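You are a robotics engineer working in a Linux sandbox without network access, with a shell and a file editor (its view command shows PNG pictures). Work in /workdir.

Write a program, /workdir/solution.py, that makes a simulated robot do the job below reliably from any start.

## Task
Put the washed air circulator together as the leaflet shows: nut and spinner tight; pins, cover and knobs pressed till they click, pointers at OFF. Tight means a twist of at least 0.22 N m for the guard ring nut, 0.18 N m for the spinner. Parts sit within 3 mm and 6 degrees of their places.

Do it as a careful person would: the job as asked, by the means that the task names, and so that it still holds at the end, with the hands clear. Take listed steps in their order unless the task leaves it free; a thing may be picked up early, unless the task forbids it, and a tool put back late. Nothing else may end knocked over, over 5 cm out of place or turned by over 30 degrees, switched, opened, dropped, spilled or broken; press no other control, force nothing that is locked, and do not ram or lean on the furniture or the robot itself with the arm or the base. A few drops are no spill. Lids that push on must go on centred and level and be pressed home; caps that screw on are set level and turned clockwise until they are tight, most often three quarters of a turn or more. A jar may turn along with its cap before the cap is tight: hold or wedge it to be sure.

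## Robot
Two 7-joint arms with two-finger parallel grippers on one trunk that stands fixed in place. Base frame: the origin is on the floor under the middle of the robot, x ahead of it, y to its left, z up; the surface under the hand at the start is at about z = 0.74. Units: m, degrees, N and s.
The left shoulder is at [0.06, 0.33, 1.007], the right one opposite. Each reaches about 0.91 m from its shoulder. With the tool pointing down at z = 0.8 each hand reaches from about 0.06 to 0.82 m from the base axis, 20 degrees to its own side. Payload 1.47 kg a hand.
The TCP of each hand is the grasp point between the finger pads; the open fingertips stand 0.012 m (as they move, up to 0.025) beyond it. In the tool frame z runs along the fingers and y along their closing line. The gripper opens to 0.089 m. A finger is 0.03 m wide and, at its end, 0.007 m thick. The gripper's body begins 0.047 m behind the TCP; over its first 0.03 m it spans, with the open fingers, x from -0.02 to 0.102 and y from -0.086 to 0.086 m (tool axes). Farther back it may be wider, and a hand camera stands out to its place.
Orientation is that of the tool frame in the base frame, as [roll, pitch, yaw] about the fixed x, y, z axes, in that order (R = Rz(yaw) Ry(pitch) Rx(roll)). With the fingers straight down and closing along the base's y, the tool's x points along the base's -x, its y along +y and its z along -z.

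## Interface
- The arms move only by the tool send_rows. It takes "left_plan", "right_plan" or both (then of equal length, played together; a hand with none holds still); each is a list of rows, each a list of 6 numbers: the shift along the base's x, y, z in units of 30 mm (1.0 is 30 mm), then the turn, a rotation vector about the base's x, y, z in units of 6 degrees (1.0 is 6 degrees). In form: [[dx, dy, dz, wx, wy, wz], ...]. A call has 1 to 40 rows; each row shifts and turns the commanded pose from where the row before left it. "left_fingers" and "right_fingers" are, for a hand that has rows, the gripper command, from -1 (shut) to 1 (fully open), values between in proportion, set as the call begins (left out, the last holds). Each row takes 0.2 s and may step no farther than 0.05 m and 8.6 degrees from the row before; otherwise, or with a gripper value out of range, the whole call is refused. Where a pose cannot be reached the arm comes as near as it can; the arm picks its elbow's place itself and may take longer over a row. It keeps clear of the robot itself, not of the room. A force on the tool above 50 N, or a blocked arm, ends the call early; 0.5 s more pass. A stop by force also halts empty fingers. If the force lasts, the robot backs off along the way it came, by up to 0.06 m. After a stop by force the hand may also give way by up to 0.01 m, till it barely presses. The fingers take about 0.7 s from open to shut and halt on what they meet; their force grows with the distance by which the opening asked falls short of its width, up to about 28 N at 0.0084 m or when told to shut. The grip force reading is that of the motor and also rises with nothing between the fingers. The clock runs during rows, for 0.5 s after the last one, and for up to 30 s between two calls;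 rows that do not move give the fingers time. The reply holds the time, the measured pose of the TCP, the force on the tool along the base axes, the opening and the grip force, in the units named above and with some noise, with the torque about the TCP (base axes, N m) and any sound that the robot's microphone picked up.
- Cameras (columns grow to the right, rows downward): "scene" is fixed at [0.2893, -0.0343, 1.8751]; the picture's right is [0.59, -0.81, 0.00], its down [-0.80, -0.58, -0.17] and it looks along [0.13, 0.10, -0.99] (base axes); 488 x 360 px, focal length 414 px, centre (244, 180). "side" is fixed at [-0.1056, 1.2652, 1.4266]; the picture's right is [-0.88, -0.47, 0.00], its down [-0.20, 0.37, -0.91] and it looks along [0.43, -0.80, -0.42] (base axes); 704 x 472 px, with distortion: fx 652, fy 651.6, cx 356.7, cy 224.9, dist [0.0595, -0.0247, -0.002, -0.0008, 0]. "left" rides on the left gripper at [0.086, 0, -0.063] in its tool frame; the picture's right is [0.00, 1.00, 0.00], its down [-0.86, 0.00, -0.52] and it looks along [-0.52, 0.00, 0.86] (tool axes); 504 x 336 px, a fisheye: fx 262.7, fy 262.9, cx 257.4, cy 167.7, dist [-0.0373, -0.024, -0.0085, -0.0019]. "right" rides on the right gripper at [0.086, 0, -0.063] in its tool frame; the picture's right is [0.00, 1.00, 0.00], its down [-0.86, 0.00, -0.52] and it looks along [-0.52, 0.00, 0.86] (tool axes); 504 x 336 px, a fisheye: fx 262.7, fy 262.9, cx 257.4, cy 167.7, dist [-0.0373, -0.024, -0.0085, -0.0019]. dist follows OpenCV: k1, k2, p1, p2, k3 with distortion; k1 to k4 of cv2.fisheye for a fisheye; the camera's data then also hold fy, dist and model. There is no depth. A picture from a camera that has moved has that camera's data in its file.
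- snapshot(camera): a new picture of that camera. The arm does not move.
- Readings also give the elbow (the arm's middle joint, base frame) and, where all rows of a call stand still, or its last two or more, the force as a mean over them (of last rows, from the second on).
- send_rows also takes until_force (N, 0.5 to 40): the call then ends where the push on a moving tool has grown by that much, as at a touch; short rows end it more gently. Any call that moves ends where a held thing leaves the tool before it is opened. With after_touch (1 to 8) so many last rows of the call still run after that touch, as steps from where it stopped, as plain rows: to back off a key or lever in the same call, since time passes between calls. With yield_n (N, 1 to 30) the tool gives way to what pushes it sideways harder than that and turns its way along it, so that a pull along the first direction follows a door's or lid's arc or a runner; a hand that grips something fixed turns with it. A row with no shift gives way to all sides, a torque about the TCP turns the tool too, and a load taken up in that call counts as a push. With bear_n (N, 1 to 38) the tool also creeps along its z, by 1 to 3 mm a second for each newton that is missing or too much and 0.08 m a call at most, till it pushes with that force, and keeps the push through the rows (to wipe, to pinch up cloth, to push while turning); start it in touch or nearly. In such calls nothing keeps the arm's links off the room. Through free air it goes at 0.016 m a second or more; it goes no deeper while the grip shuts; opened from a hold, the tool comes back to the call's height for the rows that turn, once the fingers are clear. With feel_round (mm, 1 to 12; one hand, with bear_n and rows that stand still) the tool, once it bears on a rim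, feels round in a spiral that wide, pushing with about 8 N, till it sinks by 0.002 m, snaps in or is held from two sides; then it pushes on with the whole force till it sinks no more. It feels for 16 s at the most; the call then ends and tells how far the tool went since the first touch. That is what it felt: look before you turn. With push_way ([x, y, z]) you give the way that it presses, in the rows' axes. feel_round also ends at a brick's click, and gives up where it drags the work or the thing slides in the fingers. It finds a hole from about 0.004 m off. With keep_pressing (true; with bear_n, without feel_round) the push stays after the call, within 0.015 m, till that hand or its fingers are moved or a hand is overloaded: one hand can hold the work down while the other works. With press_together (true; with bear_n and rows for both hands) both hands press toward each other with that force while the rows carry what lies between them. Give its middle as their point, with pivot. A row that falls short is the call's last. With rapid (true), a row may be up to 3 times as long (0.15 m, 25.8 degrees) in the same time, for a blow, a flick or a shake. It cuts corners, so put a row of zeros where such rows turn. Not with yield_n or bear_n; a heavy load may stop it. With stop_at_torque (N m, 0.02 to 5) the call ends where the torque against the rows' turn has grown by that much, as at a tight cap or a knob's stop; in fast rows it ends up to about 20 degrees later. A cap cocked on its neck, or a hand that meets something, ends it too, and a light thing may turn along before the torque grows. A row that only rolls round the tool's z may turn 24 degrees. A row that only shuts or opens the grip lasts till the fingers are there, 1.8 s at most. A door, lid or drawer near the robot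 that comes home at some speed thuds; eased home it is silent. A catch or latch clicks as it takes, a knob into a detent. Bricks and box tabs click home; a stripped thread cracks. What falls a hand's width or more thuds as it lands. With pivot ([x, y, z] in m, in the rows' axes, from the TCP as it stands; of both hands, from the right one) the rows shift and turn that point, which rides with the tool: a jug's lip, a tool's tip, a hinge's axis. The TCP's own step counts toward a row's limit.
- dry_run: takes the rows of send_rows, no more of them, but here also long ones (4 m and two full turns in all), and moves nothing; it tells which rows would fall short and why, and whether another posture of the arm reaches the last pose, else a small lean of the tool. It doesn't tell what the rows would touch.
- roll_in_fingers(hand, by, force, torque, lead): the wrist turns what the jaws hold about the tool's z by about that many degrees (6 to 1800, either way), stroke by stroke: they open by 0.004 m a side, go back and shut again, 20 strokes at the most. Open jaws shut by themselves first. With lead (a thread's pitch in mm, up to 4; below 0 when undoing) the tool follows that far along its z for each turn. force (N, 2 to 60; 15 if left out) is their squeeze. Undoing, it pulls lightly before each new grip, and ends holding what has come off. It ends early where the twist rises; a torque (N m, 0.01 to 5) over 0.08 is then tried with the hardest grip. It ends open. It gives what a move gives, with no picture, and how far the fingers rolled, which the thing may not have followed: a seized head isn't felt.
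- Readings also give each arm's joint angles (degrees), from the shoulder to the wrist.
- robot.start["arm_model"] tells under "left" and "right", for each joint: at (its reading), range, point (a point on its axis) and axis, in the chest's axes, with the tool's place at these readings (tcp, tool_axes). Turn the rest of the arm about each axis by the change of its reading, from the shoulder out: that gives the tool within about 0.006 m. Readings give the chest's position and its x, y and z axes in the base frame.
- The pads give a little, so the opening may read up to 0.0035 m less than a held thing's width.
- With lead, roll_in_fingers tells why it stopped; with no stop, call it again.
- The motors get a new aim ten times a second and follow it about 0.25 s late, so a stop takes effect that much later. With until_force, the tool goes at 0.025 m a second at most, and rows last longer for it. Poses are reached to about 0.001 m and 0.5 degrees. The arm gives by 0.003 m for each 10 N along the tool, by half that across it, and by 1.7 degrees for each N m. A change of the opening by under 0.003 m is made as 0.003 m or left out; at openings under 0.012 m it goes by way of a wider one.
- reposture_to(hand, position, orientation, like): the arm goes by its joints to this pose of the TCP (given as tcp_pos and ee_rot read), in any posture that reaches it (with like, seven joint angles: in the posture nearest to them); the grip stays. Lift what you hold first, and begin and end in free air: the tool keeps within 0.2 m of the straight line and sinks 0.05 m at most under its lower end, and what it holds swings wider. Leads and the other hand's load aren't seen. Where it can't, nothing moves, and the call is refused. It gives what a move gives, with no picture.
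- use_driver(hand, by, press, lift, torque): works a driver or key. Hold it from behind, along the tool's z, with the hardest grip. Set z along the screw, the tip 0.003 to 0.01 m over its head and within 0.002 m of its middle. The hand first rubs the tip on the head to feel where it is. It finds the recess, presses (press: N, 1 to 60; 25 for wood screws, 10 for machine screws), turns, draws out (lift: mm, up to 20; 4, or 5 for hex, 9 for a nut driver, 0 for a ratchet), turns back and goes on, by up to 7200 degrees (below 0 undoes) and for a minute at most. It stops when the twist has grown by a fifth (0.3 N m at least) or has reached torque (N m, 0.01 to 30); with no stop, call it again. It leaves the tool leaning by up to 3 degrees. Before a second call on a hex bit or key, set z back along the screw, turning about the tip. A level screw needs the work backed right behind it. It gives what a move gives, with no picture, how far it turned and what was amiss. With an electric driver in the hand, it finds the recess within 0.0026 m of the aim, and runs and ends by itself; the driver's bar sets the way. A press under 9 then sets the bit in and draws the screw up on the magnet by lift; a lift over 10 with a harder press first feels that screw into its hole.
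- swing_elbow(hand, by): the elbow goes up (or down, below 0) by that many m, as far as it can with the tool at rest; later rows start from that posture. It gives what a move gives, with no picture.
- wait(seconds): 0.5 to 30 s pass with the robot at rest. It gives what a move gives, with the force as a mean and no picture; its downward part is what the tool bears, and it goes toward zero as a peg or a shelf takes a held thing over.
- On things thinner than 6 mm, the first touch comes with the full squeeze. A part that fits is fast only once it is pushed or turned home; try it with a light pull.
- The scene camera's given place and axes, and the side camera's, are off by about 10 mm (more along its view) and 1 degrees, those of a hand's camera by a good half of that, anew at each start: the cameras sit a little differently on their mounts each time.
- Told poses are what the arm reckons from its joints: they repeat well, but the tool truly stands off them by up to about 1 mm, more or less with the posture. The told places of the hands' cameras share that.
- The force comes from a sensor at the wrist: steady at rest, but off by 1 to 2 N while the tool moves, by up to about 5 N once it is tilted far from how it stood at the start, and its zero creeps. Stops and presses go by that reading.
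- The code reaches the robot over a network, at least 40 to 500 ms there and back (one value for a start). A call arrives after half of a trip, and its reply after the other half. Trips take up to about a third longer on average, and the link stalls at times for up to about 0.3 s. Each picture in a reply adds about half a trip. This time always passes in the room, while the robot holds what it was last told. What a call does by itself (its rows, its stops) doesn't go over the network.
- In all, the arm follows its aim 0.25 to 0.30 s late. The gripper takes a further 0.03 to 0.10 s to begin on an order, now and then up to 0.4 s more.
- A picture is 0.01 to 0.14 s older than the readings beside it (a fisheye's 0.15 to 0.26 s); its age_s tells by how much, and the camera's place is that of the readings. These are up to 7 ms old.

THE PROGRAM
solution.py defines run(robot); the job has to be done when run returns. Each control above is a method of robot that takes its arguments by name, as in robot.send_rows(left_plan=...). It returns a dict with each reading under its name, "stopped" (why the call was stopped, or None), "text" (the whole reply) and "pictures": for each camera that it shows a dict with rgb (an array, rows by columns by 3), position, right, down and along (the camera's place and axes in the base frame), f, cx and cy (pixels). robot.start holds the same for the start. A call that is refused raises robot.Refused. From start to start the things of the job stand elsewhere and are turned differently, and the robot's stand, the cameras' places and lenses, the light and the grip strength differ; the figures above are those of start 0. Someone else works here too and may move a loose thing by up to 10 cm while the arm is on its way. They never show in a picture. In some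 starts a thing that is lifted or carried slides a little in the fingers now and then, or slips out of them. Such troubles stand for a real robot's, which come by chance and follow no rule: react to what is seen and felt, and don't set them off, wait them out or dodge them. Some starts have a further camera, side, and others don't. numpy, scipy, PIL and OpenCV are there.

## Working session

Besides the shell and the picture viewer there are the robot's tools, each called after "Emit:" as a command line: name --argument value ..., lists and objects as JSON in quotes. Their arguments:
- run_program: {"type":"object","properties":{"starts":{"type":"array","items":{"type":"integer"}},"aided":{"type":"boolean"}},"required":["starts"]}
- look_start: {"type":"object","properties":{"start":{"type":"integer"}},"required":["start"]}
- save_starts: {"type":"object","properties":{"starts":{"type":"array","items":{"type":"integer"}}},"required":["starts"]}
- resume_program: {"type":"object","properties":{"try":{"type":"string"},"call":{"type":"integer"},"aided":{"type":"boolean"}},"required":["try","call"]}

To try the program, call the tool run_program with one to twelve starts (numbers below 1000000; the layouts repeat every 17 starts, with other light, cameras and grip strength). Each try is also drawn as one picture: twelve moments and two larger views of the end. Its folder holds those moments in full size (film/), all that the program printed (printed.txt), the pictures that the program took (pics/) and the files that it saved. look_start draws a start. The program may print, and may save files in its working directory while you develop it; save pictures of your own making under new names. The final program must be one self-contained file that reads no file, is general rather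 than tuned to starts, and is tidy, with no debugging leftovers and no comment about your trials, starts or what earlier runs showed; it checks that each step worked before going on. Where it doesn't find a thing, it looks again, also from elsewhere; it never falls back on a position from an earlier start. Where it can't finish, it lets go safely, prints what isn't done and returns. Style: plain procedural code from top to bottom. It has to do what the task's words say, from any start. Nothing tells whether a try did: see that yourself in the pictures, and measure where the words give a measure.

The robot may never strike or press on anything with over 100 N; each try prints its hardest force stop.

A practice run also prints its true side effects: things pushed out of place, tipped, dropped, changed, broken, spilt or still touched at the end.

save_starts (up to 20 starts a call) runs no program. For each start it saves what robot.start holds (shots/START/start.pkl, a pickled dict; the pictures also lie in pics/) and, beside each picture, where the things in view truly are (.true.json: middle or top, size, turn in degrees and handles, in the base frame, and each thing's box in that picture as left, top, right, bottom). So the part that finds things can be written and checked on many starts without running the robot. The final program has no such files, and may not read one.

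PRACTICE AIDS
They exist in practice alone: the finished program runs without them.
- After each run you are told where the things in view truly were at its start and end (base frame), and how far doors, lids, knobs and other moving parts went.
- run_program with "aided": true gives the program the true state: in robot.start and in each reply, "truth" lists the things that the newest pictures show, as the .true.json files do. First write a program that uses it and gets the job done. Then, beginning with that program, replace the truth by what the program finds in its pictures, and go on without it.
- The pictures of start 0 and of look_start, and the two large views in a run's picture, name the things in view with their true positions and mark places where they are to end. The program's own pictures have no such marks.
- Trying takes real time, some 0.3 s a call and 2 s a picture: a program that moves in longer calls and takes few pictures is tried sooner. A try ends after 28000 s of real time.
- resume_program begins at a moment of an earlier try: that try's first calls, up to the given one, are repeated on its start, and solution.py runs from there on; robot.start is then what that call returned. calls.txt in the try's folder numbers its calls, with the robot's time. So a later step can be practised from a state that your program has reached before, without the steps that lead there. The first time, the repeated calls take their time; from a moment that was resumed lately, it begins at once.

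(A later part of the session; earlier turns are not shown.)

```bash
cd /workdir; ls; wc -l src/*.py; cat dev/mk.sh; cat dev/tail.py; cat src/j_turn.py
```

```text
dev
pics
runs
shots
solution.py
src
src_old19
src_old20
src_old22
src_old23
start0
  110 src/a_base.py
  111 src/b_arm.py
   60 src/c_room.py
  152 src/d_move.py
   70 src/e_see.py
  130 src/f_fit.py
   57 src/g_find.py
  171 src/h_survey.py
  315 src/i_handle.py
  152 src/j_pins.py
   54 src/j_turn.py
  199 src/k_job.py
 1581 total
cd /workdir; cat src/[a-z]_*.py dev/tail.py $@ > solution.py; python -c "import ast;ast.parse(open('solution.py').read())"


# ======================= development log (not part of the program)
import pickle, functools, time, traceback
DEV = dict(log=open('log.txt', 'w'), snaps=[], depth=0, truth=[], calls=0)
np.set_printoptions(precision=1, suppress=True, linewidth=200)
DEV_NAMES={'fan body':'body','rear guard':'rear guard','fan impeller':'impeller','front guard':'front guard','guard ring nut':'nut','spinner':'spinner','centre cover':'cover','locking pin':'pin','control knob':'knob','guard tray':'tray','blade tray':'tray'}
def dlog(*a):
    print('%6.1f'%link['reply'].get('time_s',0) if 'reply' in link else '', '#%d'%DEV['calls'], ' '*DEV['depth'], *a, file=DEV['log']); DEV['log'].flush()
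def dtruth(k,F):
    out=[]; k={'pointer':'knob','rim':'rear guard'}.get(k,k)
    for t in DEV['truth']:
        if DEV_NAMES.get(t['name'])!=k: continue
        c=np.array(t['centre'],float); h={'body':.161,'rear guard':.041,'front guard':.054,'knob':.0165,'nut':.014,'spinner':.018,'cover':.018,'impeller':.026,'pin':.027,'tray':.02}[k]
        off={'body':0.025,'rear guard':-0.0043,'front guard':0.009,'impeller':-0.0033}.get(k,0)
        mine=apply(F,[-off,0,h/2]); out.append((length(mine-c),'err %s true %s yaw %s/%.0f tilt %s/%.0f'%((mine-c)*1000,t['centre'],t['yaw'],heading(F[:3,2]) if F[2,2]<0.7 else heading(F[:3,0])-90,t['tilt'],np.degrees(np.arccos(np.clip(F[2,2],-1,1))))))
    return min(out)[1] if out else ''
def dpose(F):
    p=tool_pose(F); return '(%.4f %.4f %.4f s%.0f l%.0f)'%tuple(p)
class DevRobot:
    def __init__(s,r): s.r=r; s.start=r.start; s.Refused=r.Refused
    def __getattr__(s,n):
        def f(**kw):
            DEV['calls']+=1
            try: r=getattr(s.r,n)(**kw)
            except s.Refused as e:
                DEV['calls']-=1; dlog('REFUSED',n,np.array(kw.get('position',0))*1000,np.array(kw.get('like',0)).round(),'from',reading(kw.get('hand','right'),'joint angles').round(),str(e)[:300]); raise
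            if n=='snapshot':
                p=dict(r['pictures'][kw['camera']]); DEV['truth']=r.get('truth') or []
                p.update(read={k:v for k,v in link['reply'].items() if k not in('pictures','text','truth')},truth=r.get('truth'),hand=kw['camera'],mount={h:m.copy() for h,m in mount.items()},where=dict(where),held=dict(held),call=DEV['calls'],fixed=set(fixed),bench=link.get('bench'),fast=set(fast),turns=dict(turns))
                p['rgb']=cv2.imencode('.jpg',p['rgb'],[cv2.IMWRITE_JPEG_QUALITY,97,cv2.IMWRITE_JPEG_SAMPLING_FACTOR,cv2.IMWRITE_JPEG_SAMPLING_FACTOR_444])[1]
                with open('snaps.pks','ab') as g: pickle.dump(p,g)
                return r
            h=kw.get('hand') or ('left' if 'left_plan' in kw else 'right'); old=link['reply']; link['reply']=r
            ex={k:v for k,v in r.items() if k not in('stopped','text','time_s','chest position','chest axes','truth','pictures','stops so far') and not k.startswith(('left','right','stopped in'))}
            opts={k:v for k,v in kw.items() if not k.endswith('_plan') and k not in('hand','position','orientation','like')}
            dlog('.',n[:4],h[0],len(kw.get(h+'_plan',[])),opts or '',dpose(tool(h)),'F',r.get(h+'_mean force',r[h+'_wrist_force']),'Tz',r[h+'_torque'][2],'o',r[h+'_opening'],'q3 %.0f q7 %.0f q5 %.0f q6 %.0f'%tuple(r[h+'_joint angles'][i] for i in(2,6,4,5)),'ey %.3f'%r[h+'_elbow'][1],(r['stopped'] or '')[:150],ex or '')
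            link['reply']=old
            return r
        return f
def dwrap(n,after=None):
    f=globals().get(n)
    if f is None: return
    @functools.wraps(f)
    def g(*a,**k):
        quiet=n in('fit','refit','choose')
        if not quiet: dlog('>',n,*[x for x in a if isinstance(x,(str,int,float))])
        DEV['depth']+=1
        try: r=f(*a,**k)
        except Exception as e: dlog('!',n,repr(e)); raise
        finally: DEV['depth']-=1
        if after: after(r,*a,**k)
        return r
    globals()[n]=g
def dfit(r,name,frame,views,*a,**k):
    if not DEV.get('mute'): dlog('fit',name,'moved',(r[0]-frame)[:3,3]*1000,'share %.2f'%r[1],dtruth(kind(name),r[0]))
def dmute(n):
    f=globals()[n]
    def g(*a,**k):
        DEV['mute']=True
        try: return f(*a,**k)
        finally: DEV['mute']=False
    globals()[n]=g
dmute('sightings'); dmute('best_spot'); dmute('study_pins')
dwrap('study_pins',lambda r,n: [dlog('  ',p,dtruth('pin',where[p])) for p in PINS if p in where and p not in fixed])
dwrap('any_grip',lambda r,*a: dlog('  grip',dpose(r[0]),r[1:],'crowd',crowding(r[0],r[1],r[2],[a[1]],0.003),'strain',strain(a[0],r[0])))
dwrap('fit',dfit)
dwrap('choose',lambda r,*a,**k: dlog('choose',a[0],'cost %.2f'%r[0],*([r[1],dpose(where[a[0]]@r[2]),dpose(r[3]@r[2])] if r[1] else [])))
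dwrap('survey',lambda r,*a,**k: dlog('  seen',*['%s(%.0f,%.0f)'%(n,*(1000*apply(inverse(where['body']),where[n][:3,3])[:2])) for n in PARTS if n in where and n not in fixed]))
dwrap('calibrate',lambda r,h: dlog('  mount',mount[h]*1000))
dwrap('regard',lambda r,h,**k: dlog('  in hand',held[h][1][:3,3]*1000,dtruth(kind(held[h][0]),load(h))))
for n in [n for n in list(globals()) if n.startswith('fit_')]+'pass_over upside_down pick insert bring work_in caught let_go press tighten install find recover put_back stand_up lay_out locate grasp examine'.split(): dwrap(n)
dev_run=run
def run(robot):
    try: dev_run(DevRobot(robot))
    except Exception as e:
        dlog(traceback.format_exc()); print(repr(e))
# ---------------------------------------------------------------- an impeller that has fallen on its face

def upside_down(name):
    """Whether the blades, seen from above, sweep the wrong way round."""
    hand, angles = half(where[name]), np.arange(0, 360, 3.0)
    call_on(hand)
    view = look(hand, apply(where[name], 0.013 * UP), 0.22, 0, 31)
    confirm(name, view)
    rings = apply(where[name], np.multiply.outer([0.04, 0.068], toward(angles)) + 0.013 * UP)
    inner, outer = shade(view, rings, CYAN) @ np.exp(5j * np.radians(angles))
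    return np.angle(outer / inner) < 0


def pass_over(name, giver, grip):
    """Takes the impeller by the foot of its hub and holds it out sideways for the other hand, which gets it by the top."""
    taker, (width, gap, _), way = other(giver), GRIPS[name], SIDE[giver]
    by_foot = np.array([tips_at(0.023 * UP, side, 0, width, 0) for side in range(0, 360, 15)])
    ready = {hand: tool_frame([0.47, 0.05 + 0.2 * SIDE[hand], 1.08, -90 * SIDE[hand], 0]) for hand in HANDS}
    pick(giver, name, by_foot[np.argmin(burden(strain(giver, where[name] @ by_foot)) + whim(len(by_foot)))])
    travel(giver, ready[giver])
    sweep(giver, tool_frame([0.47, 0.07 + 0.02 * way, 1.08, -90 * way, 90]))
    frames = all_round(load(giver) @ nudge([0, 0, 0.026, np.pi, 0, 0])) @ grip
    frame = frames[frames[:, 2, 0].argmax()]
    fingers(taker, gap)
    travel(taker, ready[taker])
    sweep(taker, frame @ upright(z=-0.03))
    glide(taker, frame, step=0.005, rest=2, until_force=3)
    taken = abs(fingers(taker, 0) - width) < 0.003
    empty = giver if taken else taker
    if taken:
        del held[giver]
        held[taker] = name, inverse(tool(taker)) @ frame @ inverse(grip)
    fingers(empty, gap)
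    sweep(empty, aim[empty] @ upright(z=-0.04))
    for hand in (empty, other(empty)):
        sweep(hand, ready[hand])
    call_on(other(empty))
    if not taken:
        raise Setback('the impeller did not pass from hand to hand')
    regard(taker, resting=True)


def fit_turned_over(name, seat, depth):
    giver, grips = half(where[name]), upright_grips(name)
    taker, frames = other(giver), where['body'] @ seat @ grips
    grip = grips[np.argmin(burden(strain(taker, frames), crowding(frames, *GRIPS[name][:2], [name])) + tool_pose(frames)[:, 4] / 60)]
    locate(taker)
    pass_over(name, giver, grip)
    where[name] = where['body'] @ seat
    insert(taker, where[name], depth)
    fixed.add(name)
    let_go(taker, where[name])
```

```bash
cd /workdir; cat src/a_base.py src/b_arm.py src/c_room.py
```

```text
"""Assembles the air circulator in the order of its leaflet.

Units are m, degrees and N. A part's frame has its origin under its axis and z up as
it is fitted. A tool pose is (x, y, z, side, lean): `side` is the compass direction of
the hand's camera, `lean` swings the fingers from straight down toward that side.
"""
import cv2
import numpy as np
from scipy.optimize import differential_evolution, least_squares
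from scipy.spatial.transform import Rotation

HANDS = ('left', 'right')
SIDE = {'left': 1, 'right': -1}
TABLE, TRAY_FLOOR = 0.740, 0.744
WIDE = 0.0888
UP = np.array([0.0, 0.0, 1.0])

# Places on the body, on a guard and on the tray that has the pins' sockets.
AXIS, PEG = (0, 0), (-0.0315, 0)
STEMS = [(-0.105, 0.045), (-0.105, -0.045)]
LUGS = [(-0.098, 0), (0.049, -0.0849), (0.049, 0.0849)]
SOCKETS = [(-0.12, -0.02), (-0.12, -0.065), (-0.12, -0.11)]

link = {}       # the robot, its last readings, the clicks heard, the hand at work, the step's setbacks and the bench's frame
aim = {}        # hand -> commanded tool frame
mount = {}      # hand -> shift and turn of its camera from where it is said to be
held = {}       # hand -> (name, frame of the part in the tool frame)
where = {}      # name -> frame of a thing as last seen
fixed = set()   # the body and the parts that sit on it
fast = set()    # the parts that have clicked home or are tight
turns = {}      # name -> degrees by which a threaded part has been turned on


class Setback(Exception):
    """A step did not work and has to be begun again."""


# ---------------------------------------------------------------- frames

def upright(x=0.0, y=0.0, z=0.0, yaw=0.0):
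    c, s = np.cos(np.radians(yaw)), np.sin(np.radians(yaw))
    return np.array([[c, -s, 0, x], [s, c, 0, y], [0, 0, 1, z], [0, 0, 0, 1.0]])


def nudge(step):
    """The frame for a shift (m) and a rotation vector (rad)."""
    frame = np.eye(4)
    frame[:3, :3], frame[:3, 3] = Rotation.from_rotvec(step[3:]).as_matrix(), step[:3]
    return frame


def tool_frame(pose):
    pose = np.asarray(pose, float)
    side, lean = np.radians(pose[..., 3]), np.radians(pose[..., 4])
    c, s, cl, sl, zero = np.cos(side), np.sin(side), np.cos(lean), np.sin(lean), 0 * side
    rows = [[c * cl, s, c * sl, pose[..., 0]], [s * cl, -c, s * sl, pose[..., 1]],
            [sl, zero, -cl, pose[..., 2]], [zero, zero, zero, zero + 1]]
    return np.moveaxis(np.array(rows), (0, 1), (-2, -1))


def tool_pose(frame):
    side = np.degrees(np.arctan2(frame[..., 0, 1], -frame[..., 1, 1]))
    lean = np.degrees(np.arctan2(frame[..., 2, 0], -frame[..., 2, 2]))
    return np.concatenate([frame[..., :3, 3], side[..., None], lean[..., None]], -1)


def apply(frame, points):
    return np.asarray(points, float) @ np.swapaxes(frame[..., :3, :3], -1, -2) + (
        frame[:3, 3] if frame.ndim == 2 else frame[..., None, :3, 3])


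def inverse(frame):
    return np.linalg.inv(frame)


def raised(frame, height):
    return upright(z=height) @ frame


def wrap(angle):
    return (angle + 180) % 360 - 180


def heading(vector):
    return np.degrees(np.arctan2(vector[..., 1], vector[..., 0]))


def toward(angle):
    angle = np.radians(angle)
    return np.stack([np.cos(angle), np.sin(angle), 0 * angle], -1)


def length(vector):
    return np.linalg.norm(vector, axis=-1)


def dot(first, second):
    return (first * second).sum(-1)


def kind(name):
    return name.rstrip(' 0123456789')


def forget(name):
    where.pop(name, None)
    turns.pop(name, None)
    fixed.discard(name)


# ---------------------------------------------------------------- the arms

UPPER_ARM, FOREARM, WRIST_OFFSET, HAND_LENGTH = 0.2977, 0.3511, 0.076, 0.247
UPPER_ARM_BEND, FOREARM_BEND = 10.15, 12.75
STRETCH = 0.636
PARKED = {'left': (0.38, 0.50, 1.0, 25, 5), 'right': (0.23, -0.33, 1.0, 0, 5)}
CAMERA = np.array([[0, -0.8559, -0.5172, 0.0862], [1, 0, 0, 0], [0, -0.5172, 0.8559, -0.063], [0, 0, 0, 1]])


def other(hand):
    return HANDS[hand == 'left']


def shoulder(hand):
    start = link['robot'].start
    return np.add(start['chest position'], start['arm_model'][hand]['point'][0])


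def bearing(hand, point):
    return heading(np.asarray(point)[..., :3] - shoulder(hand))


def posture(hand, frames):
    """The wrist's distance from the shoulder and the joint angles that reach tool frames with the elbow up."""
    rolls = np.arange(-180, 180, 3.0)
    along = frames[..., None, :3, 2]
    out = apply(frames, toward(rolls)) - frames[..., None, :3, 3]
    wrist = frames[..., None, :3, 3] - HAND_LENGTH * along - WRIST_OFFSET * out - shoulder(hand)
    span, ahead, hinge = length(wrist), toward(heading(wrist)), np.cross(out, along)
    rise, level = np.arcsin(wrist[..., 2] / span), np.cross(UP, ahead)
    lower, upper = (np.arccos(np.clip((span ** 2 + a ** 2 - b ** 2) / (2 * span * a), -1, 1))
                    for a, b in ((FOREARM, UPPER_ARM), (UPPER_ARM, FOREARM)))
    slope = rise - lower - np.radians(FOREARM_BEND)
    forearm = np.cos(slope)[..., None] * ahead + np.sin(slope)[..., None] * UP
    twist = np.degrees(np.arctan2(dot(np.cross(level, hinge), forearm), dot(level, hinge)))
    pitch = 90 - np.degrees(rise + upper) - UPPER_ARM_BEND
    sign = -SIDE[hand]
    joints = [sign * heading(wrist), pitch, 0 * span, 90 - np.degrees(slope) - pitch, sign * twist,
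              np.degrees(np.arctan2(dot(out, -forearm), -dot(along, forearm))) % 360 - 180, -sign * (rolls + 0 * span)]
    best = np.argmin(abs(dot(hinge, forearm)) * 400 + abs(twist), -1)[..., None]
    span, *joints = (np.take_along_axis(values, best, -1)[..., 0] for values in [span] + joints)
    return span, np.stack(joints, -1)


def reckon(hand, joints):
    """The tool frames that rows of joint angles give."""
    start = link['robot'].start
    model, frames = start['arm_model'][hand], upright(*start['chest position'])
    for at, point, axis, angles in zip(model['at'], model['point'], model['axis'], joints.T):
        turn = np.array([nudge(np.r_[point, np.radians(angle - at) * np.array(axis)]) for angle in angles])
        frames = frames @ turn @ inverse(upright(*point))
    return frames @ np.vstack([np.c_[np.transpose(model['tool_axes']), model['tcp']], [0, 0, 0, 1]])


def wall_gap(hand, joints):
    """How much nearer the elbow may come to the wall on the right."""
    swing, pitch, twist = np.radians(np.moveaxis(joints[..., :3], -1, 0))
    straight, bent = UPPER_ARM * toward(UPPER_ARM_BEND)[:2]
    out = straight * np.sin(pitch) + bent * np.cos(twist) * np.cos(pitch)
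    return shoulder(hand)[1] + out * np.sin(swing) + bent * np.sin(twist) * np.cos(swing) - link['bench'][1, 3] + 0.497


def lock(hand, frames, joints):
    """How wildly the wrist rolls at a small move, as it does when it is nearly straight and the tool points out of the arm's plane."""
    skew = dot(frames[..., :3, 2], toward(90 - SIDE[hand] * joints[..., 0]))
    return np.degrees(abs(skew)) / (7 + (joints[..., 5] + 6) ** 2 / 50)


def strain(hand, frames):
    """How awkward tool frames are for the arm; from 1 on they are out of bounds."""
    span, joints = posture(hand, frames)
    return np.max([(span - 0.56) / (STRETCH - 0.56), (0.30 - span) / 0.10, 1 - wall_gap(hand, joints) / 0.016,
                   abs(joints[..., 4]) / 60, (abs(joints[..., 6]) - 70) / 72, lock(hand, frames, joints),
                   (0.26 - length(frames[..., :2, 3] - PARKED[other(hand)][:2])) / 0.02, 0 * span], 0)


def within_reach(hand, poses):
    """The poses, shifted toward the shoulder if they are too far, and away from it if the elbow would meet the wall."""
    poses = np.array(poses, float)
    for _ in range(5):
        span, joints = posture(hand, tool_frame(poses))
        shift = np.clip(-4 * wall_gap(hand, joints), 0, 0.04) * (joints[..., 0] > 0) - np.maximum(span - STRETCH, 0)
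        poses[..., :3] += shift[..., None] * toward(bearing(hand, poses))
    return poses


def fingertip(opening):
    """How far the fingertips stand beyond the TCP."""
    return np.sqrt(0.055 ** 2 - (opening / 2 - 0.009) ** 2) - 0.0297


def finger_points(opening, step):
    """Points on the outside of both fingers, in the tool frame."""
    across = np.linspace(-0.015, 0.015, round(0.03 / step) + 1)
    points = [(x, y, 0) for x in across for y in (0, 0.0035)]
    for back in np.arange(0, min(10 * step, 0.046), step):
        points += [(x, 0.007 + 0.41 * back, -back) for x in across] + [(x, 0, -back) for x in (-0.015, 0.015)]
    points = np.add(points, [0, opening / 2, fingertip(opening)])
    return np.vstack([points, points * [1, -1, 1]])


def hand_points(opening, step):
    """Points on the fingers and, with some room to spare, on the gripper, its camera and the wrist."""
    across = np.linspace(-1, 1, 9) * (0.063 + 0.3 * opening)
    points = [(x, y, -0.043) for x in (-0.023, 0.023) for y in across]
    points += [(x, y, z) for x in (-0.023, 0.023) for y in across[[0, 2, 6, 8]] for z in (-0.06, -0.078)]
    points += [(x, y, z) for x, z in ((0.045, -0.07), (0.07, -0.06), (0.106, -0.045), (0.117, -0.085)) for y in (-0.022, 0, 0.022)]
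    points += [0.053 * toward(a) - back * UP for a in range(0, 360, 45) for back in (0.095, 0.14, 0.19, 0.24, 0.29)]
    return np.vstack([finger_points(opening, step), points])


# ---------------------------------------------------------------- what is in the way

def block(radius, top, bottom=0.0, middle=AXIS, hollow=-1.0, sizes=(0, 0)):
    """An upright cylinder or tube; with sizes, its round corners are drawn apart into a box."""
    return radius, top, bottom, middle, hollow, sizes


BULK = {
    'knob': [block(0.0135, 0.017)], 'nut': [block(0.025, 0.014)], 'spinner': [block(0.015, 0.018)],
    'cover': [block(0.021, 0.018)], 'socket': [block(0.011, 0.016)],
    'pin': [block(0.007, 0.027, 0.013), block(0.003, 0.013)],
    'impeller': [block(0.019, 0.026), block(0.04, 0.013), block(0.076, 0.024, hollow=0.04)],
    'rear guard': [block(0.06, 0.004), block(0.076, 0.014, hollow=0.06), block(0.09, 0.041, hollow=0.078),
                   block(0.005, 0.041, 0.03, (0.105, 0), sizes=(0.012, 0.025))] + [block(0.01, 0.041, 0.03, lug) for lug in LUGS],
    'front guard': [block(0.09, 0.012), block(0.083, 0.024), block(0.074, 0.033), block(0.06, 0.040), block(0.021, 0.054)]
    + [block(0.01, 0.009, middle=lug) for lug in LUGS],
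    'body': [block(0.03, 0.026, middle=(-0.025, 0), sizes=(0.085, 0.055)), block(0.04, 0.1), block(0.016, 0.118), block(0.005, 0.161),
             block(0.005, 0.09, sizes=(0.015, 0.055))],
    'tray': [block(0.015, 0.012, hollow=0.011, sizes=(0.14, 0.15)), block(0.015, 0, -0.01, sizes=(0.14, 0.15))],
}


def clearance(points, skip=(), from_above=False):
    """Distance of points from the table, the things on it, the leaflet and the wall.

    From above, the room under the assembly's overhang does not count as free.
    """
    local = apply(inverse(link['bench']), points)
    gaps = [0.82 * (0.135 - local[..., 0]) + 0.57 * local[..., 2], local[..., 1] + 0.60, local[..., 2] + 0.004]
    for name in set(where) - set(skip):
        local = apply(inverse(where[name]), points)
        for radius, top, bottom, middle, hollow, sizes in BULK[kind(name)]:
            out = length(np.maximum(abs(local[..., :2] - middle) - sizes, 0))
            under = bottom - local[..., 2] - (from_above and name in fixed)
            gaps.append(np.max([out - radius, hollow - out, local[..., 2] - top, under], 0))
        gaps = [np.min(gaps, 0)]
    return np.min(gaps, 0)


def outline(name):
    """Points round a part, in its own frame."""
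    return np.vstack([np.r_[middle, height] + radius * toward(np.arange(0, 360, 30.0))
                      for radius, top, bottom, middle, _, _ in BULK[kind(name)] for height in (bottom, top)])


def room(hand, frames, opening=None):
    """The least clearance of the hand and its load in each of the tool frames."""
    points, skip = hand_points(opening or float(reading(hand, 'opening')), 0.015), ()
    if hand in held:
        name, grip = held[hand]
        points, skip = np.vstack([points, apply(grip, outline(name))]), (name,)
    return clearance(apply(frames, points), skip, True).min(-1)


def floor(point):
    """The height of the table or the tray under a point."""
    inside = [(abs(apply(inverse(frame), point)[:2]) < (0.155, 0.165)).all() for name, frame in where.items() if kind(name) == 'tray']
    return TRAY_FLOOR if any(inside) else TABLE
```

```bash
cd /workdir; cat src/d_move.py src/e_see.py src/f_fit.py
```

```text
# ---------------------------------------------------------------- moving

def note(reply):
    link['reply'] = reply
    link['clicks'] = link.get('clicks', 0) + ('snap' in str(reply.get('heard')))
    return reply


def reading(hand, what):
    return np.array(link['reply'][f'{hand}_{what}'], float)


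def tool(hand):
    """The measured tool frame."""
    turn = Rotation.from_euler('xyz', reading(hand, 'ee_rot'), degrees=True).as_rotvec()
    return nudge(np.r_[reading(hand, 'tcp_pos'), turn])


def follow(hand, frames, **options):
    """Sends the hand through the frames, a row each unless they are far apart. Returns why it was stopped, if it was."""
    rows = []
    for last, frame in zip([aim[hand], *frames], frames):
        turn = Rotation.from_matrix(frame[:3, :3] @ last[:3, :3].T).as_rotvec(degrees=True)
        count = int(length((frame - last)[:3, 3]) / 0.045) + 1
        rows += [(np.r_[(frame - last)[:3, 3] / 0.03, turn / 6] / count).tolist()] * count
    for first in range(0, len(rows), 40):
        reply = note(link['robot'].send_rows(**{hand + '_plan': rows[first:first + 40]}, **options))
        if reply['stopped'] or any('out of reach' in key for key in reply):
            aim[hand] = tool(hand)
            return reply['stopped'] or 'out of reach'
    aim[hand] = frames[-1]
    return None


def glide(hand, goal, step=0.02, turn=6, rest=0, **options):
    """Moves the tool to a frame in a straight line."""
    start = aim[hand]
    shift = (goal - start)[:3, 3]
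    rotation = Rotation.from_matrix(goal[:3, :3] @ start[:3, :3].T).as_rotvec()
    count = int(max(length(shift) / step, np.degrees(length(rotation)) / turn)) + 1
    frames = []
    for share in np.arange(1, count + 1) / count:
        frames.append(nudge(np.r_[start[:3, 3] + share * shift, share * rotation]))
        frames[-1][:3, :3] = frames[-1][:3, :3] @ start[:3, :3]
    return follow(hand, frames + [goal] * rest, **options)


def fingers(hand, opening):
    follow(hand, [aim[hand]], **{hand + '_fingers': float(np.clip(2 * opening / WIDE - 1, -1, 1))})
    return float(reading(hand, 'opening'))


def route(hand, start, goal, height):
    """Three legs of poses from start to goal: up, round the shoulder at no less than the height, and down."""
    ends = np.array([start, goal])
    bearings = bearing(hand, ends)
    ends[:, 3] = wrap(ends[:, 3] - bearings)
    ends[:, 0], ends[:, 1] = length((ends[:, :3] - shoulder(hand))[:, :2]), bearings
    corners = ends[[0, 0, 1, 1]]
    corners[1:3, 2] = np.maximum(corners[1:3, 2], height)
    legs = []
    for a, b in zip(corners, corners[1:]):
        out, swing, rise, turn, lean = b - a
        count = max(length([out, np.radians(swing) * max(a[0], b[0]), rise]) / 0.025, np.hypot(turn + swing, lean) / 6.5)
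        leg = np.linspace(a, b, int(count) + 2)[1:]
        leg[:, 3] += leg[:, 1]
        leg[:, :2] = (shoulder(hand) + leg[:, :1] * toward(leg[:, 1]))[:, :2]
        legs.append(within_reach(hand, leg))
    return legs


def reposture(hand, frame, joints, halvings=0):
    """Takes the tool to a frame by the arm's joints. A way that tips the load too far to be allowed is gone in stages."""
    angles = Rotation.from_matrix(frame[:3, :3]).as_euler('xyz', degrees=True)
    try:
        note(link['robot'].reposture_to(hand=hand, position=frame[:3, 3].tolist(), orientation=angles.tolist(), like=joints.tolist()))
    except link['robot'].Refused:
        if not halvings:
            raise
        middle = (reading(hand, 'joint angles') + joints) / 2
        return reposture(hand, reckon(hand, middle[None])[0], middle, halvings - 1) or reposture(hand, frame, joints, halvings - 1)
    aim[hand] = tool(hand)
    return link['reply']['stopped']


def short_cut(hand, frame, least):
    """Whether the joints can run straight to a tool frame, with that much room round the hand and the elbow off the wall."""
    now, then = reading(hand, 'joint angles'), posture(hand, frame)[1]
    joints = np.linspace(now, then, int(abs(then - now).max() / 5) + 3)
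    gaps, frames = wall_gap(hand, joints), reckon(hand, joints)
    return (gaps.min() > min(gaps[0], gaps[-1], 0) - 0.002 and frames[:, 2, 3].min() > frames[[0, -1], 2, 3].min() - 0.04
            and room(hand, frames).min() > least)


def swing_over(hand, frames, least):
    """Takes the tool along frames by the joints, as the elbow wanders off in rows. Returns why it was stopped, if it was."""
    stop = None
    while len(frames) and not stop:
        count, start = next((count for count in range(len(frames), 1, -1) if short_cut(hand, frames[count - 1], least)), 1), aim[hand]
        try:
            stop = reposture(hand, frames[count - 1], posture(hand, frames[count - 1])[1], 2 * (count > 1 and hand in held))
        except link['robot'].Refused:
            stop = follow(hand, frames[:count]) if aim[hand] is start else glide(hand, frames[count - 1])
        frames = frames[count:]
    return stop


def climb(hand, frames, least):
    """Takes the tool straight up or down along frames: in rows, but by the joints where the wrist would flip over."""
    if lock(hand, frames, posture(hand, frames)[1]).max() > 0.6:
        return swing_over(hand, frames, least) or follow(hand, frames[[-1, -1]])
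    return follow(hand, [*frames, frames[-1]])


def travel(hand, goal):
    """Takes the hand and its load to a tool frame, about as low as clears everything on the way."""
    start, end = tool_pose(aim[hand]), tool_pose(goal)
    stretch = length((end - start)[:3]) / 0.05 + abs(wrap(end[3] - start[3])) / 30 + abs(end[4] - start[4]) / 10
    least = max(min(0.025, *(room(hand, np.array([aim[hand], goal])) - 0.002)), 0.02 * min(stretch, 1))
    for height in np.arange(min(start[2], end[2]), 1.12, 0.01):
        up, across, down = (tool_frame(leg) for leg in route(hand, start, end, height))
        if room(hand, across).min() >= least + 0.008 * (stretch > 1):
            break
    if stretch > 1 or abs(reading(hand, 'joint angles')[2]) > 20:
        stop = height > start[2] and climb(hand, up, least - 0.004) and link['reply']['stopped']
        stop = stop or swing_over(hand, across, least - 0.004) or climb(hand, down, least - 0.004)
    else:
        stop = follow(hand, [*up, up[-1], *across, across[-1], *down, down[-1]])
    if stop:
        raise Setback(f'the {hand} arm was stopped on its way: {stop}')


def park(hand):
    """Takes the hand up and out to its own side."""
    spot = tool_frame(PARKED[hand])
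    if length((aim[hand] - spot)[:3, 3]) > 0.01:
        link['hand'] = hand
        travel(hand, spot)


def leave_wall():
    """Swings the right arm straight ahead, which takes its elbow off the wall from the first moment."""
    joints = reading('right', 'joint angles') * [0, 1, 0, 1, 0, 1, 0]
    reposture('right', reckon('right', joints[None])[0], joints)


def call_on(hand):
    """Makes room for a hand."""
    park(other(hand))
    link['hand'] = hand


# ---------------------------------------------------------------- cameras

def view_of(hand, picture):
    turn = Rotation.from_matrix(np.stack([picture['right'], picture['down'], picture['along']], 1))
    rgb = picture['rgb'].astype(np.float32)
    lit = rgb[rgb.min(-1) > 40]
    rgb /= np.median(lit / lit.mean(-1, keepdims=True), 0)
    told = nudge(np.r_[picture['position'], turn.as_rotvec()])
    return dict(picture, rgb=rgb, hand=hand, told=told, tool=told @ inverse(CAMERA), opening=float(reading(hand, 'opening')))


def snap(hand):
    return view_of(hand, link['robot'].snapshot(camera=hand)['pictures'][hand])


def look(hand, point, distance, turn=0, lean=25):
    """A picture of a point from about that distance, turn from the arm's bearing and lean."""
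    options = []
    for share in (1, 0.6, 0.2):
        for extra in (0, 0.03, 0.06, 0.1):
            for more in (0, -8, 8, -16, 16, -26, 26, -36, 36, -50):
                frame = tool_frame([0, 0, 0, bearing(hand, point) + share * turn, np.clip(lean + more, -25, 66)])
                options.append(upright(*(point - apply(frame @ CAMERA, (distance + extra) * UP))) @ frame)
    options = np.array(options)
    travel(hand, options[np.argmin(np.maximum(strain(hand, options), 0.85) + 10 * (room(hand, options, WIDE) < 0.02))])
    if reading(hand, 'opening') < WIDE - 0.005:
        fingers(hand, WIDE)
    return snap(hand)


def eye(view):
    return view['told'] @ nudge(mount[view['hand']])


def project(view, points):
    """Fisheye pixels of points that are given in the camera's frame."""
    radius = length(points[..., :2]) + 1e-12
    angle = np.minimum(np.arctan2(radius, points[..., 2]), 1.25)
    bent = angle * np.polyval(np.r_[view['dist'][::-1], 1], angle ** 2)
    return points[..., :2] * (bent / radius)[..., None] * [view['f'], view['fy']] + [view['cx'], view['cy']]


def in_sight(view, points):
    """Which points lie in the picture and not behind the gripper."""
    pixels = project(view, apply(inverse(eye(view)), points))
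    seen = (pixels > 5).all(-1) & (pixels < np.array(view['rgb'].shape[1::-1]) - 6).all(-1)
    seen &= length(pixels - [view['cx'], view['cy']]) < 0.92 * view['f']
    origin = (inverse(view['tool']) @ eye(view))[:3, 3]
    rays = apply(inverse(view['tool']), points) - origin + 1e-9
    tip, half = fingertip(view['opening']), view['opening'] / 2
    boxes = [((-0.016, half - 0.0008, -0.1), (0.016, half + 0.008, tip + 0.001)),
             ((-0.016, half, -0.1), (0.016, half + 0.016, tip - 0.006)),
             ((-0.018, half - 0.006, -0.1), (0.018, half + 0.03, tip - 0.034)),
             ((-0.03, 0, -0.1), (0.03, 0.08, -0.04))]
    for box in boxes:
        for mirror in ([1, 1, 1], [1, -1, 1]):
            ends = (np.multiply(box, mirror) - origin) / rays[..., None, :]
            seen &= ends.min(-2).max(-1) > np.minimum(ends.max(-2).min(-1), 1)
    return seen


def sample(view, pixels):
    pixels = pixels.astype(np.float32)
    return cv2.remap(view['rgb'], pixels[..., 0], pixels[..., 1], cv2.INTER_CUBIC)


def colours(view, points):
    return sample(view, project(view, apply(inverse(eye(view)), points)))


# ---------------------------------------------------------------- shapes and how they are fitted to pictures

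# Weights on red, green and blue that tell a part from what lies round it.
LIGHT, DARK, BLUE, ORANGE, RED = (0.33, 0.33, 0.33), (-0.33, -0.33, -0.33), (-1, 0, 1), (1, 0, -1), (1, -0.5, -0.5)
BLACK = (0.4, 0, -1.1)

# Cylinders (tint, middle, radius, bottom, top) show their outline and hide what is behind them.
POSTS = {
    'body': [(DARK, AXIS, 0.0155, 0.100, 0.118), (None, AXIS, 0.040, 0.05, 0.100), (None, AXIS, 0.005, 0.1, 0.161),
             (RED, PEG, 0.0017, 0.100, 0.107), (None, (0, 0.047), 0.015, 0.026, 0.09), (None, (0, -0.047), 0.015, 0.026, 0.09)],
    'knob': [(BLUE, AXIS, 0.0133, 0.001, 0.016)],
    'nut': [(BLACK, AXIS, 0.0252, 0.0005, 0.014)],
    'spinner': [(ORANGE, AXIS, 0.0147, 0.001, 0.017)],
    'cover': [(BLUE, AXIS, 0.0207, 0.008, 0.0157), (BLUE, AXIS, 0.014, 0, 0.008)],
    'pin': [(ORANGE, AXIS, 0.0068, 0.013, 0.0262), (ORANGE, AXIS, 0.0025, 0.0008, 0.013)],
}
# Circles (tint inside, middle, radius, height, half): half is 1 for the near, -1 for the far one, 0 for both.
RIM = [(BLUE, AXIS, 0.0892, 0.0405, -1)] + [ring for lug in LUGS for ring in ((DARK, lug, 0.003, 0.040, 0), (BLUE, lug, 0.0095, 0.040, -1))]
RINGS = {
    'body': [(LIGHT, AXIS, 0.040, 0.100, -1)],
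    'nut': [(DARK, AXIS, 0.0164, 0.014, -1), (LIGHT, AXIS, 0.025, 0.014, 1)],
    'socket': [(LIGHT, AXIS, 0.011, 0.016, 0), (DARK, AXIS, 0.0033, 0.016, 0)],
    'impeller': [(DARK, AXIS, 0.0037, 0.026, 0), (LIGHT, AXIS, 0.019, 0.026, 0)],
    'rear guard': [(BLUE, AXIS, 0.040, 0.003, 0), (ORANGE, AXIS, 0.0166, 0.0027, 0), (RED, PEG, 0.0053, 0.003, 0),
                   *RIM],
    'rim': RIM,
    'front guard': [(LIGHT, AXIS, 0.021, 0.054, 0), (DARK, AXIS, 0.0142, 0.0535, 0), (LIGHT, AXIS, 0.0893, 0.005, 1)]
    + [(DARK, lug, 0.003, 0.009, 0) for lug in LUGS] + [(LIGHT, lug, 0.0095, 0.009, -1) for lug in LUGS],
}
# Rounded boxes (tint, middle, half sizes, corner radius, height, half).
PLATES = {'body': [(LIGHT, (-0.025, 0), (0.114, 0.084), 0.029, 0.025, -1)],
          'tray': [(LIGHT, AXIS, (0.155, 0.165), 0.015, 0.011, -1)],
          'pointer': [(LIGHT, (-0.0076, 0), (0.0055, 0.0013), 0.0013, 0.0174, 0)]}


def crosses(points, origin, post, reach):
    """Whether rays from the origin through the points meet a cylinder within `reach` times their length."""
    _, middle, radius, bottom, top = post
    rays, start = points - origin + 1e-9, origin[:2] - middle
    ends = (np.array([bottom + 2e-4, top - 2e-4]) - origin[2]) / rays[:, 2:]
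    first, last = ends.min(1), np.minimum(ends.max(1), reach)
    nearest = np.clip(-(rays[:, :2] @ start) / (rays[:, :2] ** 2).sum(1), first, last)
    return (first < last) & (length(start + nearest[:, None] * rays[:, :2]) < radius - 2e-4)


def edges(shape, origin):
    """The edge points of a shape that show from the origin, with their tangents, outward normals and tints."""
    found = []

    def rim(tint, middle, radius, height, half, sizes=(0, 0)):
        normals = toward(np.linspace(0, 360, int(16 + radius * 700), endpoint=False) + 3)
        points = np.r_[middle, height] + radius * normals + np.sign(normals) * np.r_[sizes, 0]
        for axis in np.flatnonzero(sizes[::-1]):
            for normal in (np.eye(3)[axis], -np.eye(3)[axis]):
                run = np.linspace(-1, 1, 14)[:, None] * np.eye(3)[1 - axis] * sizes[1 - axis]
                points = np.r_[points, np.r_[middle, height] + normal * (sizes[axis] + radius) + run]
                normals = np.r_[normals, normal + 0 * run]
        keep = half * ((origin - points) * normals).sum(1) >= 0
        found.append((points[keep], np.cross(UP, normals[keep]), normals[keep], tint))

    for ring in RINGS.get(shape, []):
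        rim(*ring)
    for tint, middle, sizes, radius, height, half in PLATES.get(shape, []):
        rim(tint, middle, radius, height, half, np.subtract(sizes, radius))
    posts = POSTS.get(shape, [])
    for tint, middle, radius, bottom, top in (post for post in posts if post[0]):
        rim(tint, middle, radius, top, np.sign(top - origin[2]))
        rim(tint, middle, radius, bottom, np.sign(origin[2] - bottom))
        spread = np.degrees(np.arccos(min(radius / length(origin[:2] - middle), 1)))
        normals = toward(heading(origin[:2] - middle) + np.repeat([-spread, spread], 5))
        heights = np.tile(np.linspace(bottom, top, 7)[1:-1], 2)
        found.append((np.r_[middle, 0] + radius * normals + heights[:, None] * UP, UP + 0 * normals, normals, tint))
    points, tangents, normals = (np.vstack([edge[i] for edge in found]) for i in range(3))
    tints = np.vstack([np.tile(edge[3], (len(edge[0]), 1)) for edge in found])
    keep = np.ones(len(points), bool)
    for post in posts:
        keep &= ~crosses(points, origin, post, 1 if shape in RINGS else 9)
    return points[keep], tangents[keep], normals[keep], tints[keep]


def match(view, name, frame, window):
    """Looks across each edge point for the picture's edge: points, their edges' pixels and normals, and how many were sought."""
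    to_camera = inverse(eye(view)) @ frame
    points, tangents, normals, tints = edges(kind(name), inverse(to_camera)[:3, 3])
    pixels, ahead, outside = (project(view, apply(to_camera, points + 1e-4 * way)) for way in (0, tangents, normals))
    along = (ahead - pixels) / (length(ahead - pixels)[:, None] + 1e-12)
    across = along[:, ::-1] * [1, -1]
    across *= np.sign(((outside - pixels) * across).sum(1))[:, None]
    steps = np.arange(-window - 1, window + 1.1, 0.5)
    lines = pixels[:, None] + steps[:, None] * across[:, None]
    profile = sum((sample(view, lines + k * along[:, None]) * tints[:, None]).sum(-1) for k in (-1, 0, 1)) / 3
    fall = profile[:, :-2] - profile[:, 2:]
    peak = np.argmax(fall[:, 1:-1] * np.exp(-0.5 * (steps[2:-2] / window) ** 2), 1)
    before, top, after = (fall[np.arange(len(peak)), peak + k] for k in range(3))
    offset = steps[peak + 2] + 0.5 * np.clip(0.5 * (before - after) / np.minimum(before - 2 * top + after, -1e-6), -1, 1)
    seen = in_sight(view, apply(frame, points))
    good = seen & (top > 3)
    return points[good], (pixels + offset[:, None] * across)[good], across[good], seen.sum()


LOOSE, FLAT, SLIDE = (0.02, 0.02, 0.01, 0.02, 0.02, 0.2), (0.02, 0.02, 0, 0, 0, 0.2), (0.02, 0.02, 0, 0, 0, 0)


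def fit(name, frame, views, play=SLIDE, windows=(8, 5, 3, 2), about=None, calibrate=False):
    """Moves a thing's frame onto its edges in the views, within its play along and about the axes of `about`.

    With calibrate, the camera's mount is fitted too. Returns the frame and the share of its edges that agree.
    """
    hand, about = views[0]['hand'], frame if about is None else about
    local = inverse(about) @ frame
    play = np.r_[play, np.array([0.01] * 3 + [0.02] * 3) * calibrate]
    values = np.r_[np.zeros(6), mount[hand]]
    free = play > 0

    def misfit(chosen):
        values[free] = chosen
        gaps = []
        for view, (points, pixels, across, _) in zip(views, matches):
            to_camera = inverse(view['told'] @ nudge(values[6:])) @ about @ nudge(values[:6]) @ local
            gaps.append(dot(project(view, apply(to_camera, points)) - pixels, across))
        return np.concatenate(gaps + [chosen / play[free]])

    for window in windows:
        matches = [match(view, name, about @ nudge(values[:6]) @ local, window) for view in views]
        result = least_squares(misfit, values[free], loss='cauchy', f_scale=max(0.35, window / 6), x_scale=play[free], max_nfev=10)
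        gaps = misfit(result.x)[:-free.sum()]
        mount[hand] = values[6:].copy()
    return about @ nudge(values[:6]) @ local, (abs(gaps) < 0.8).sum() / max(sum(found[3] for found in matches), 12)
```

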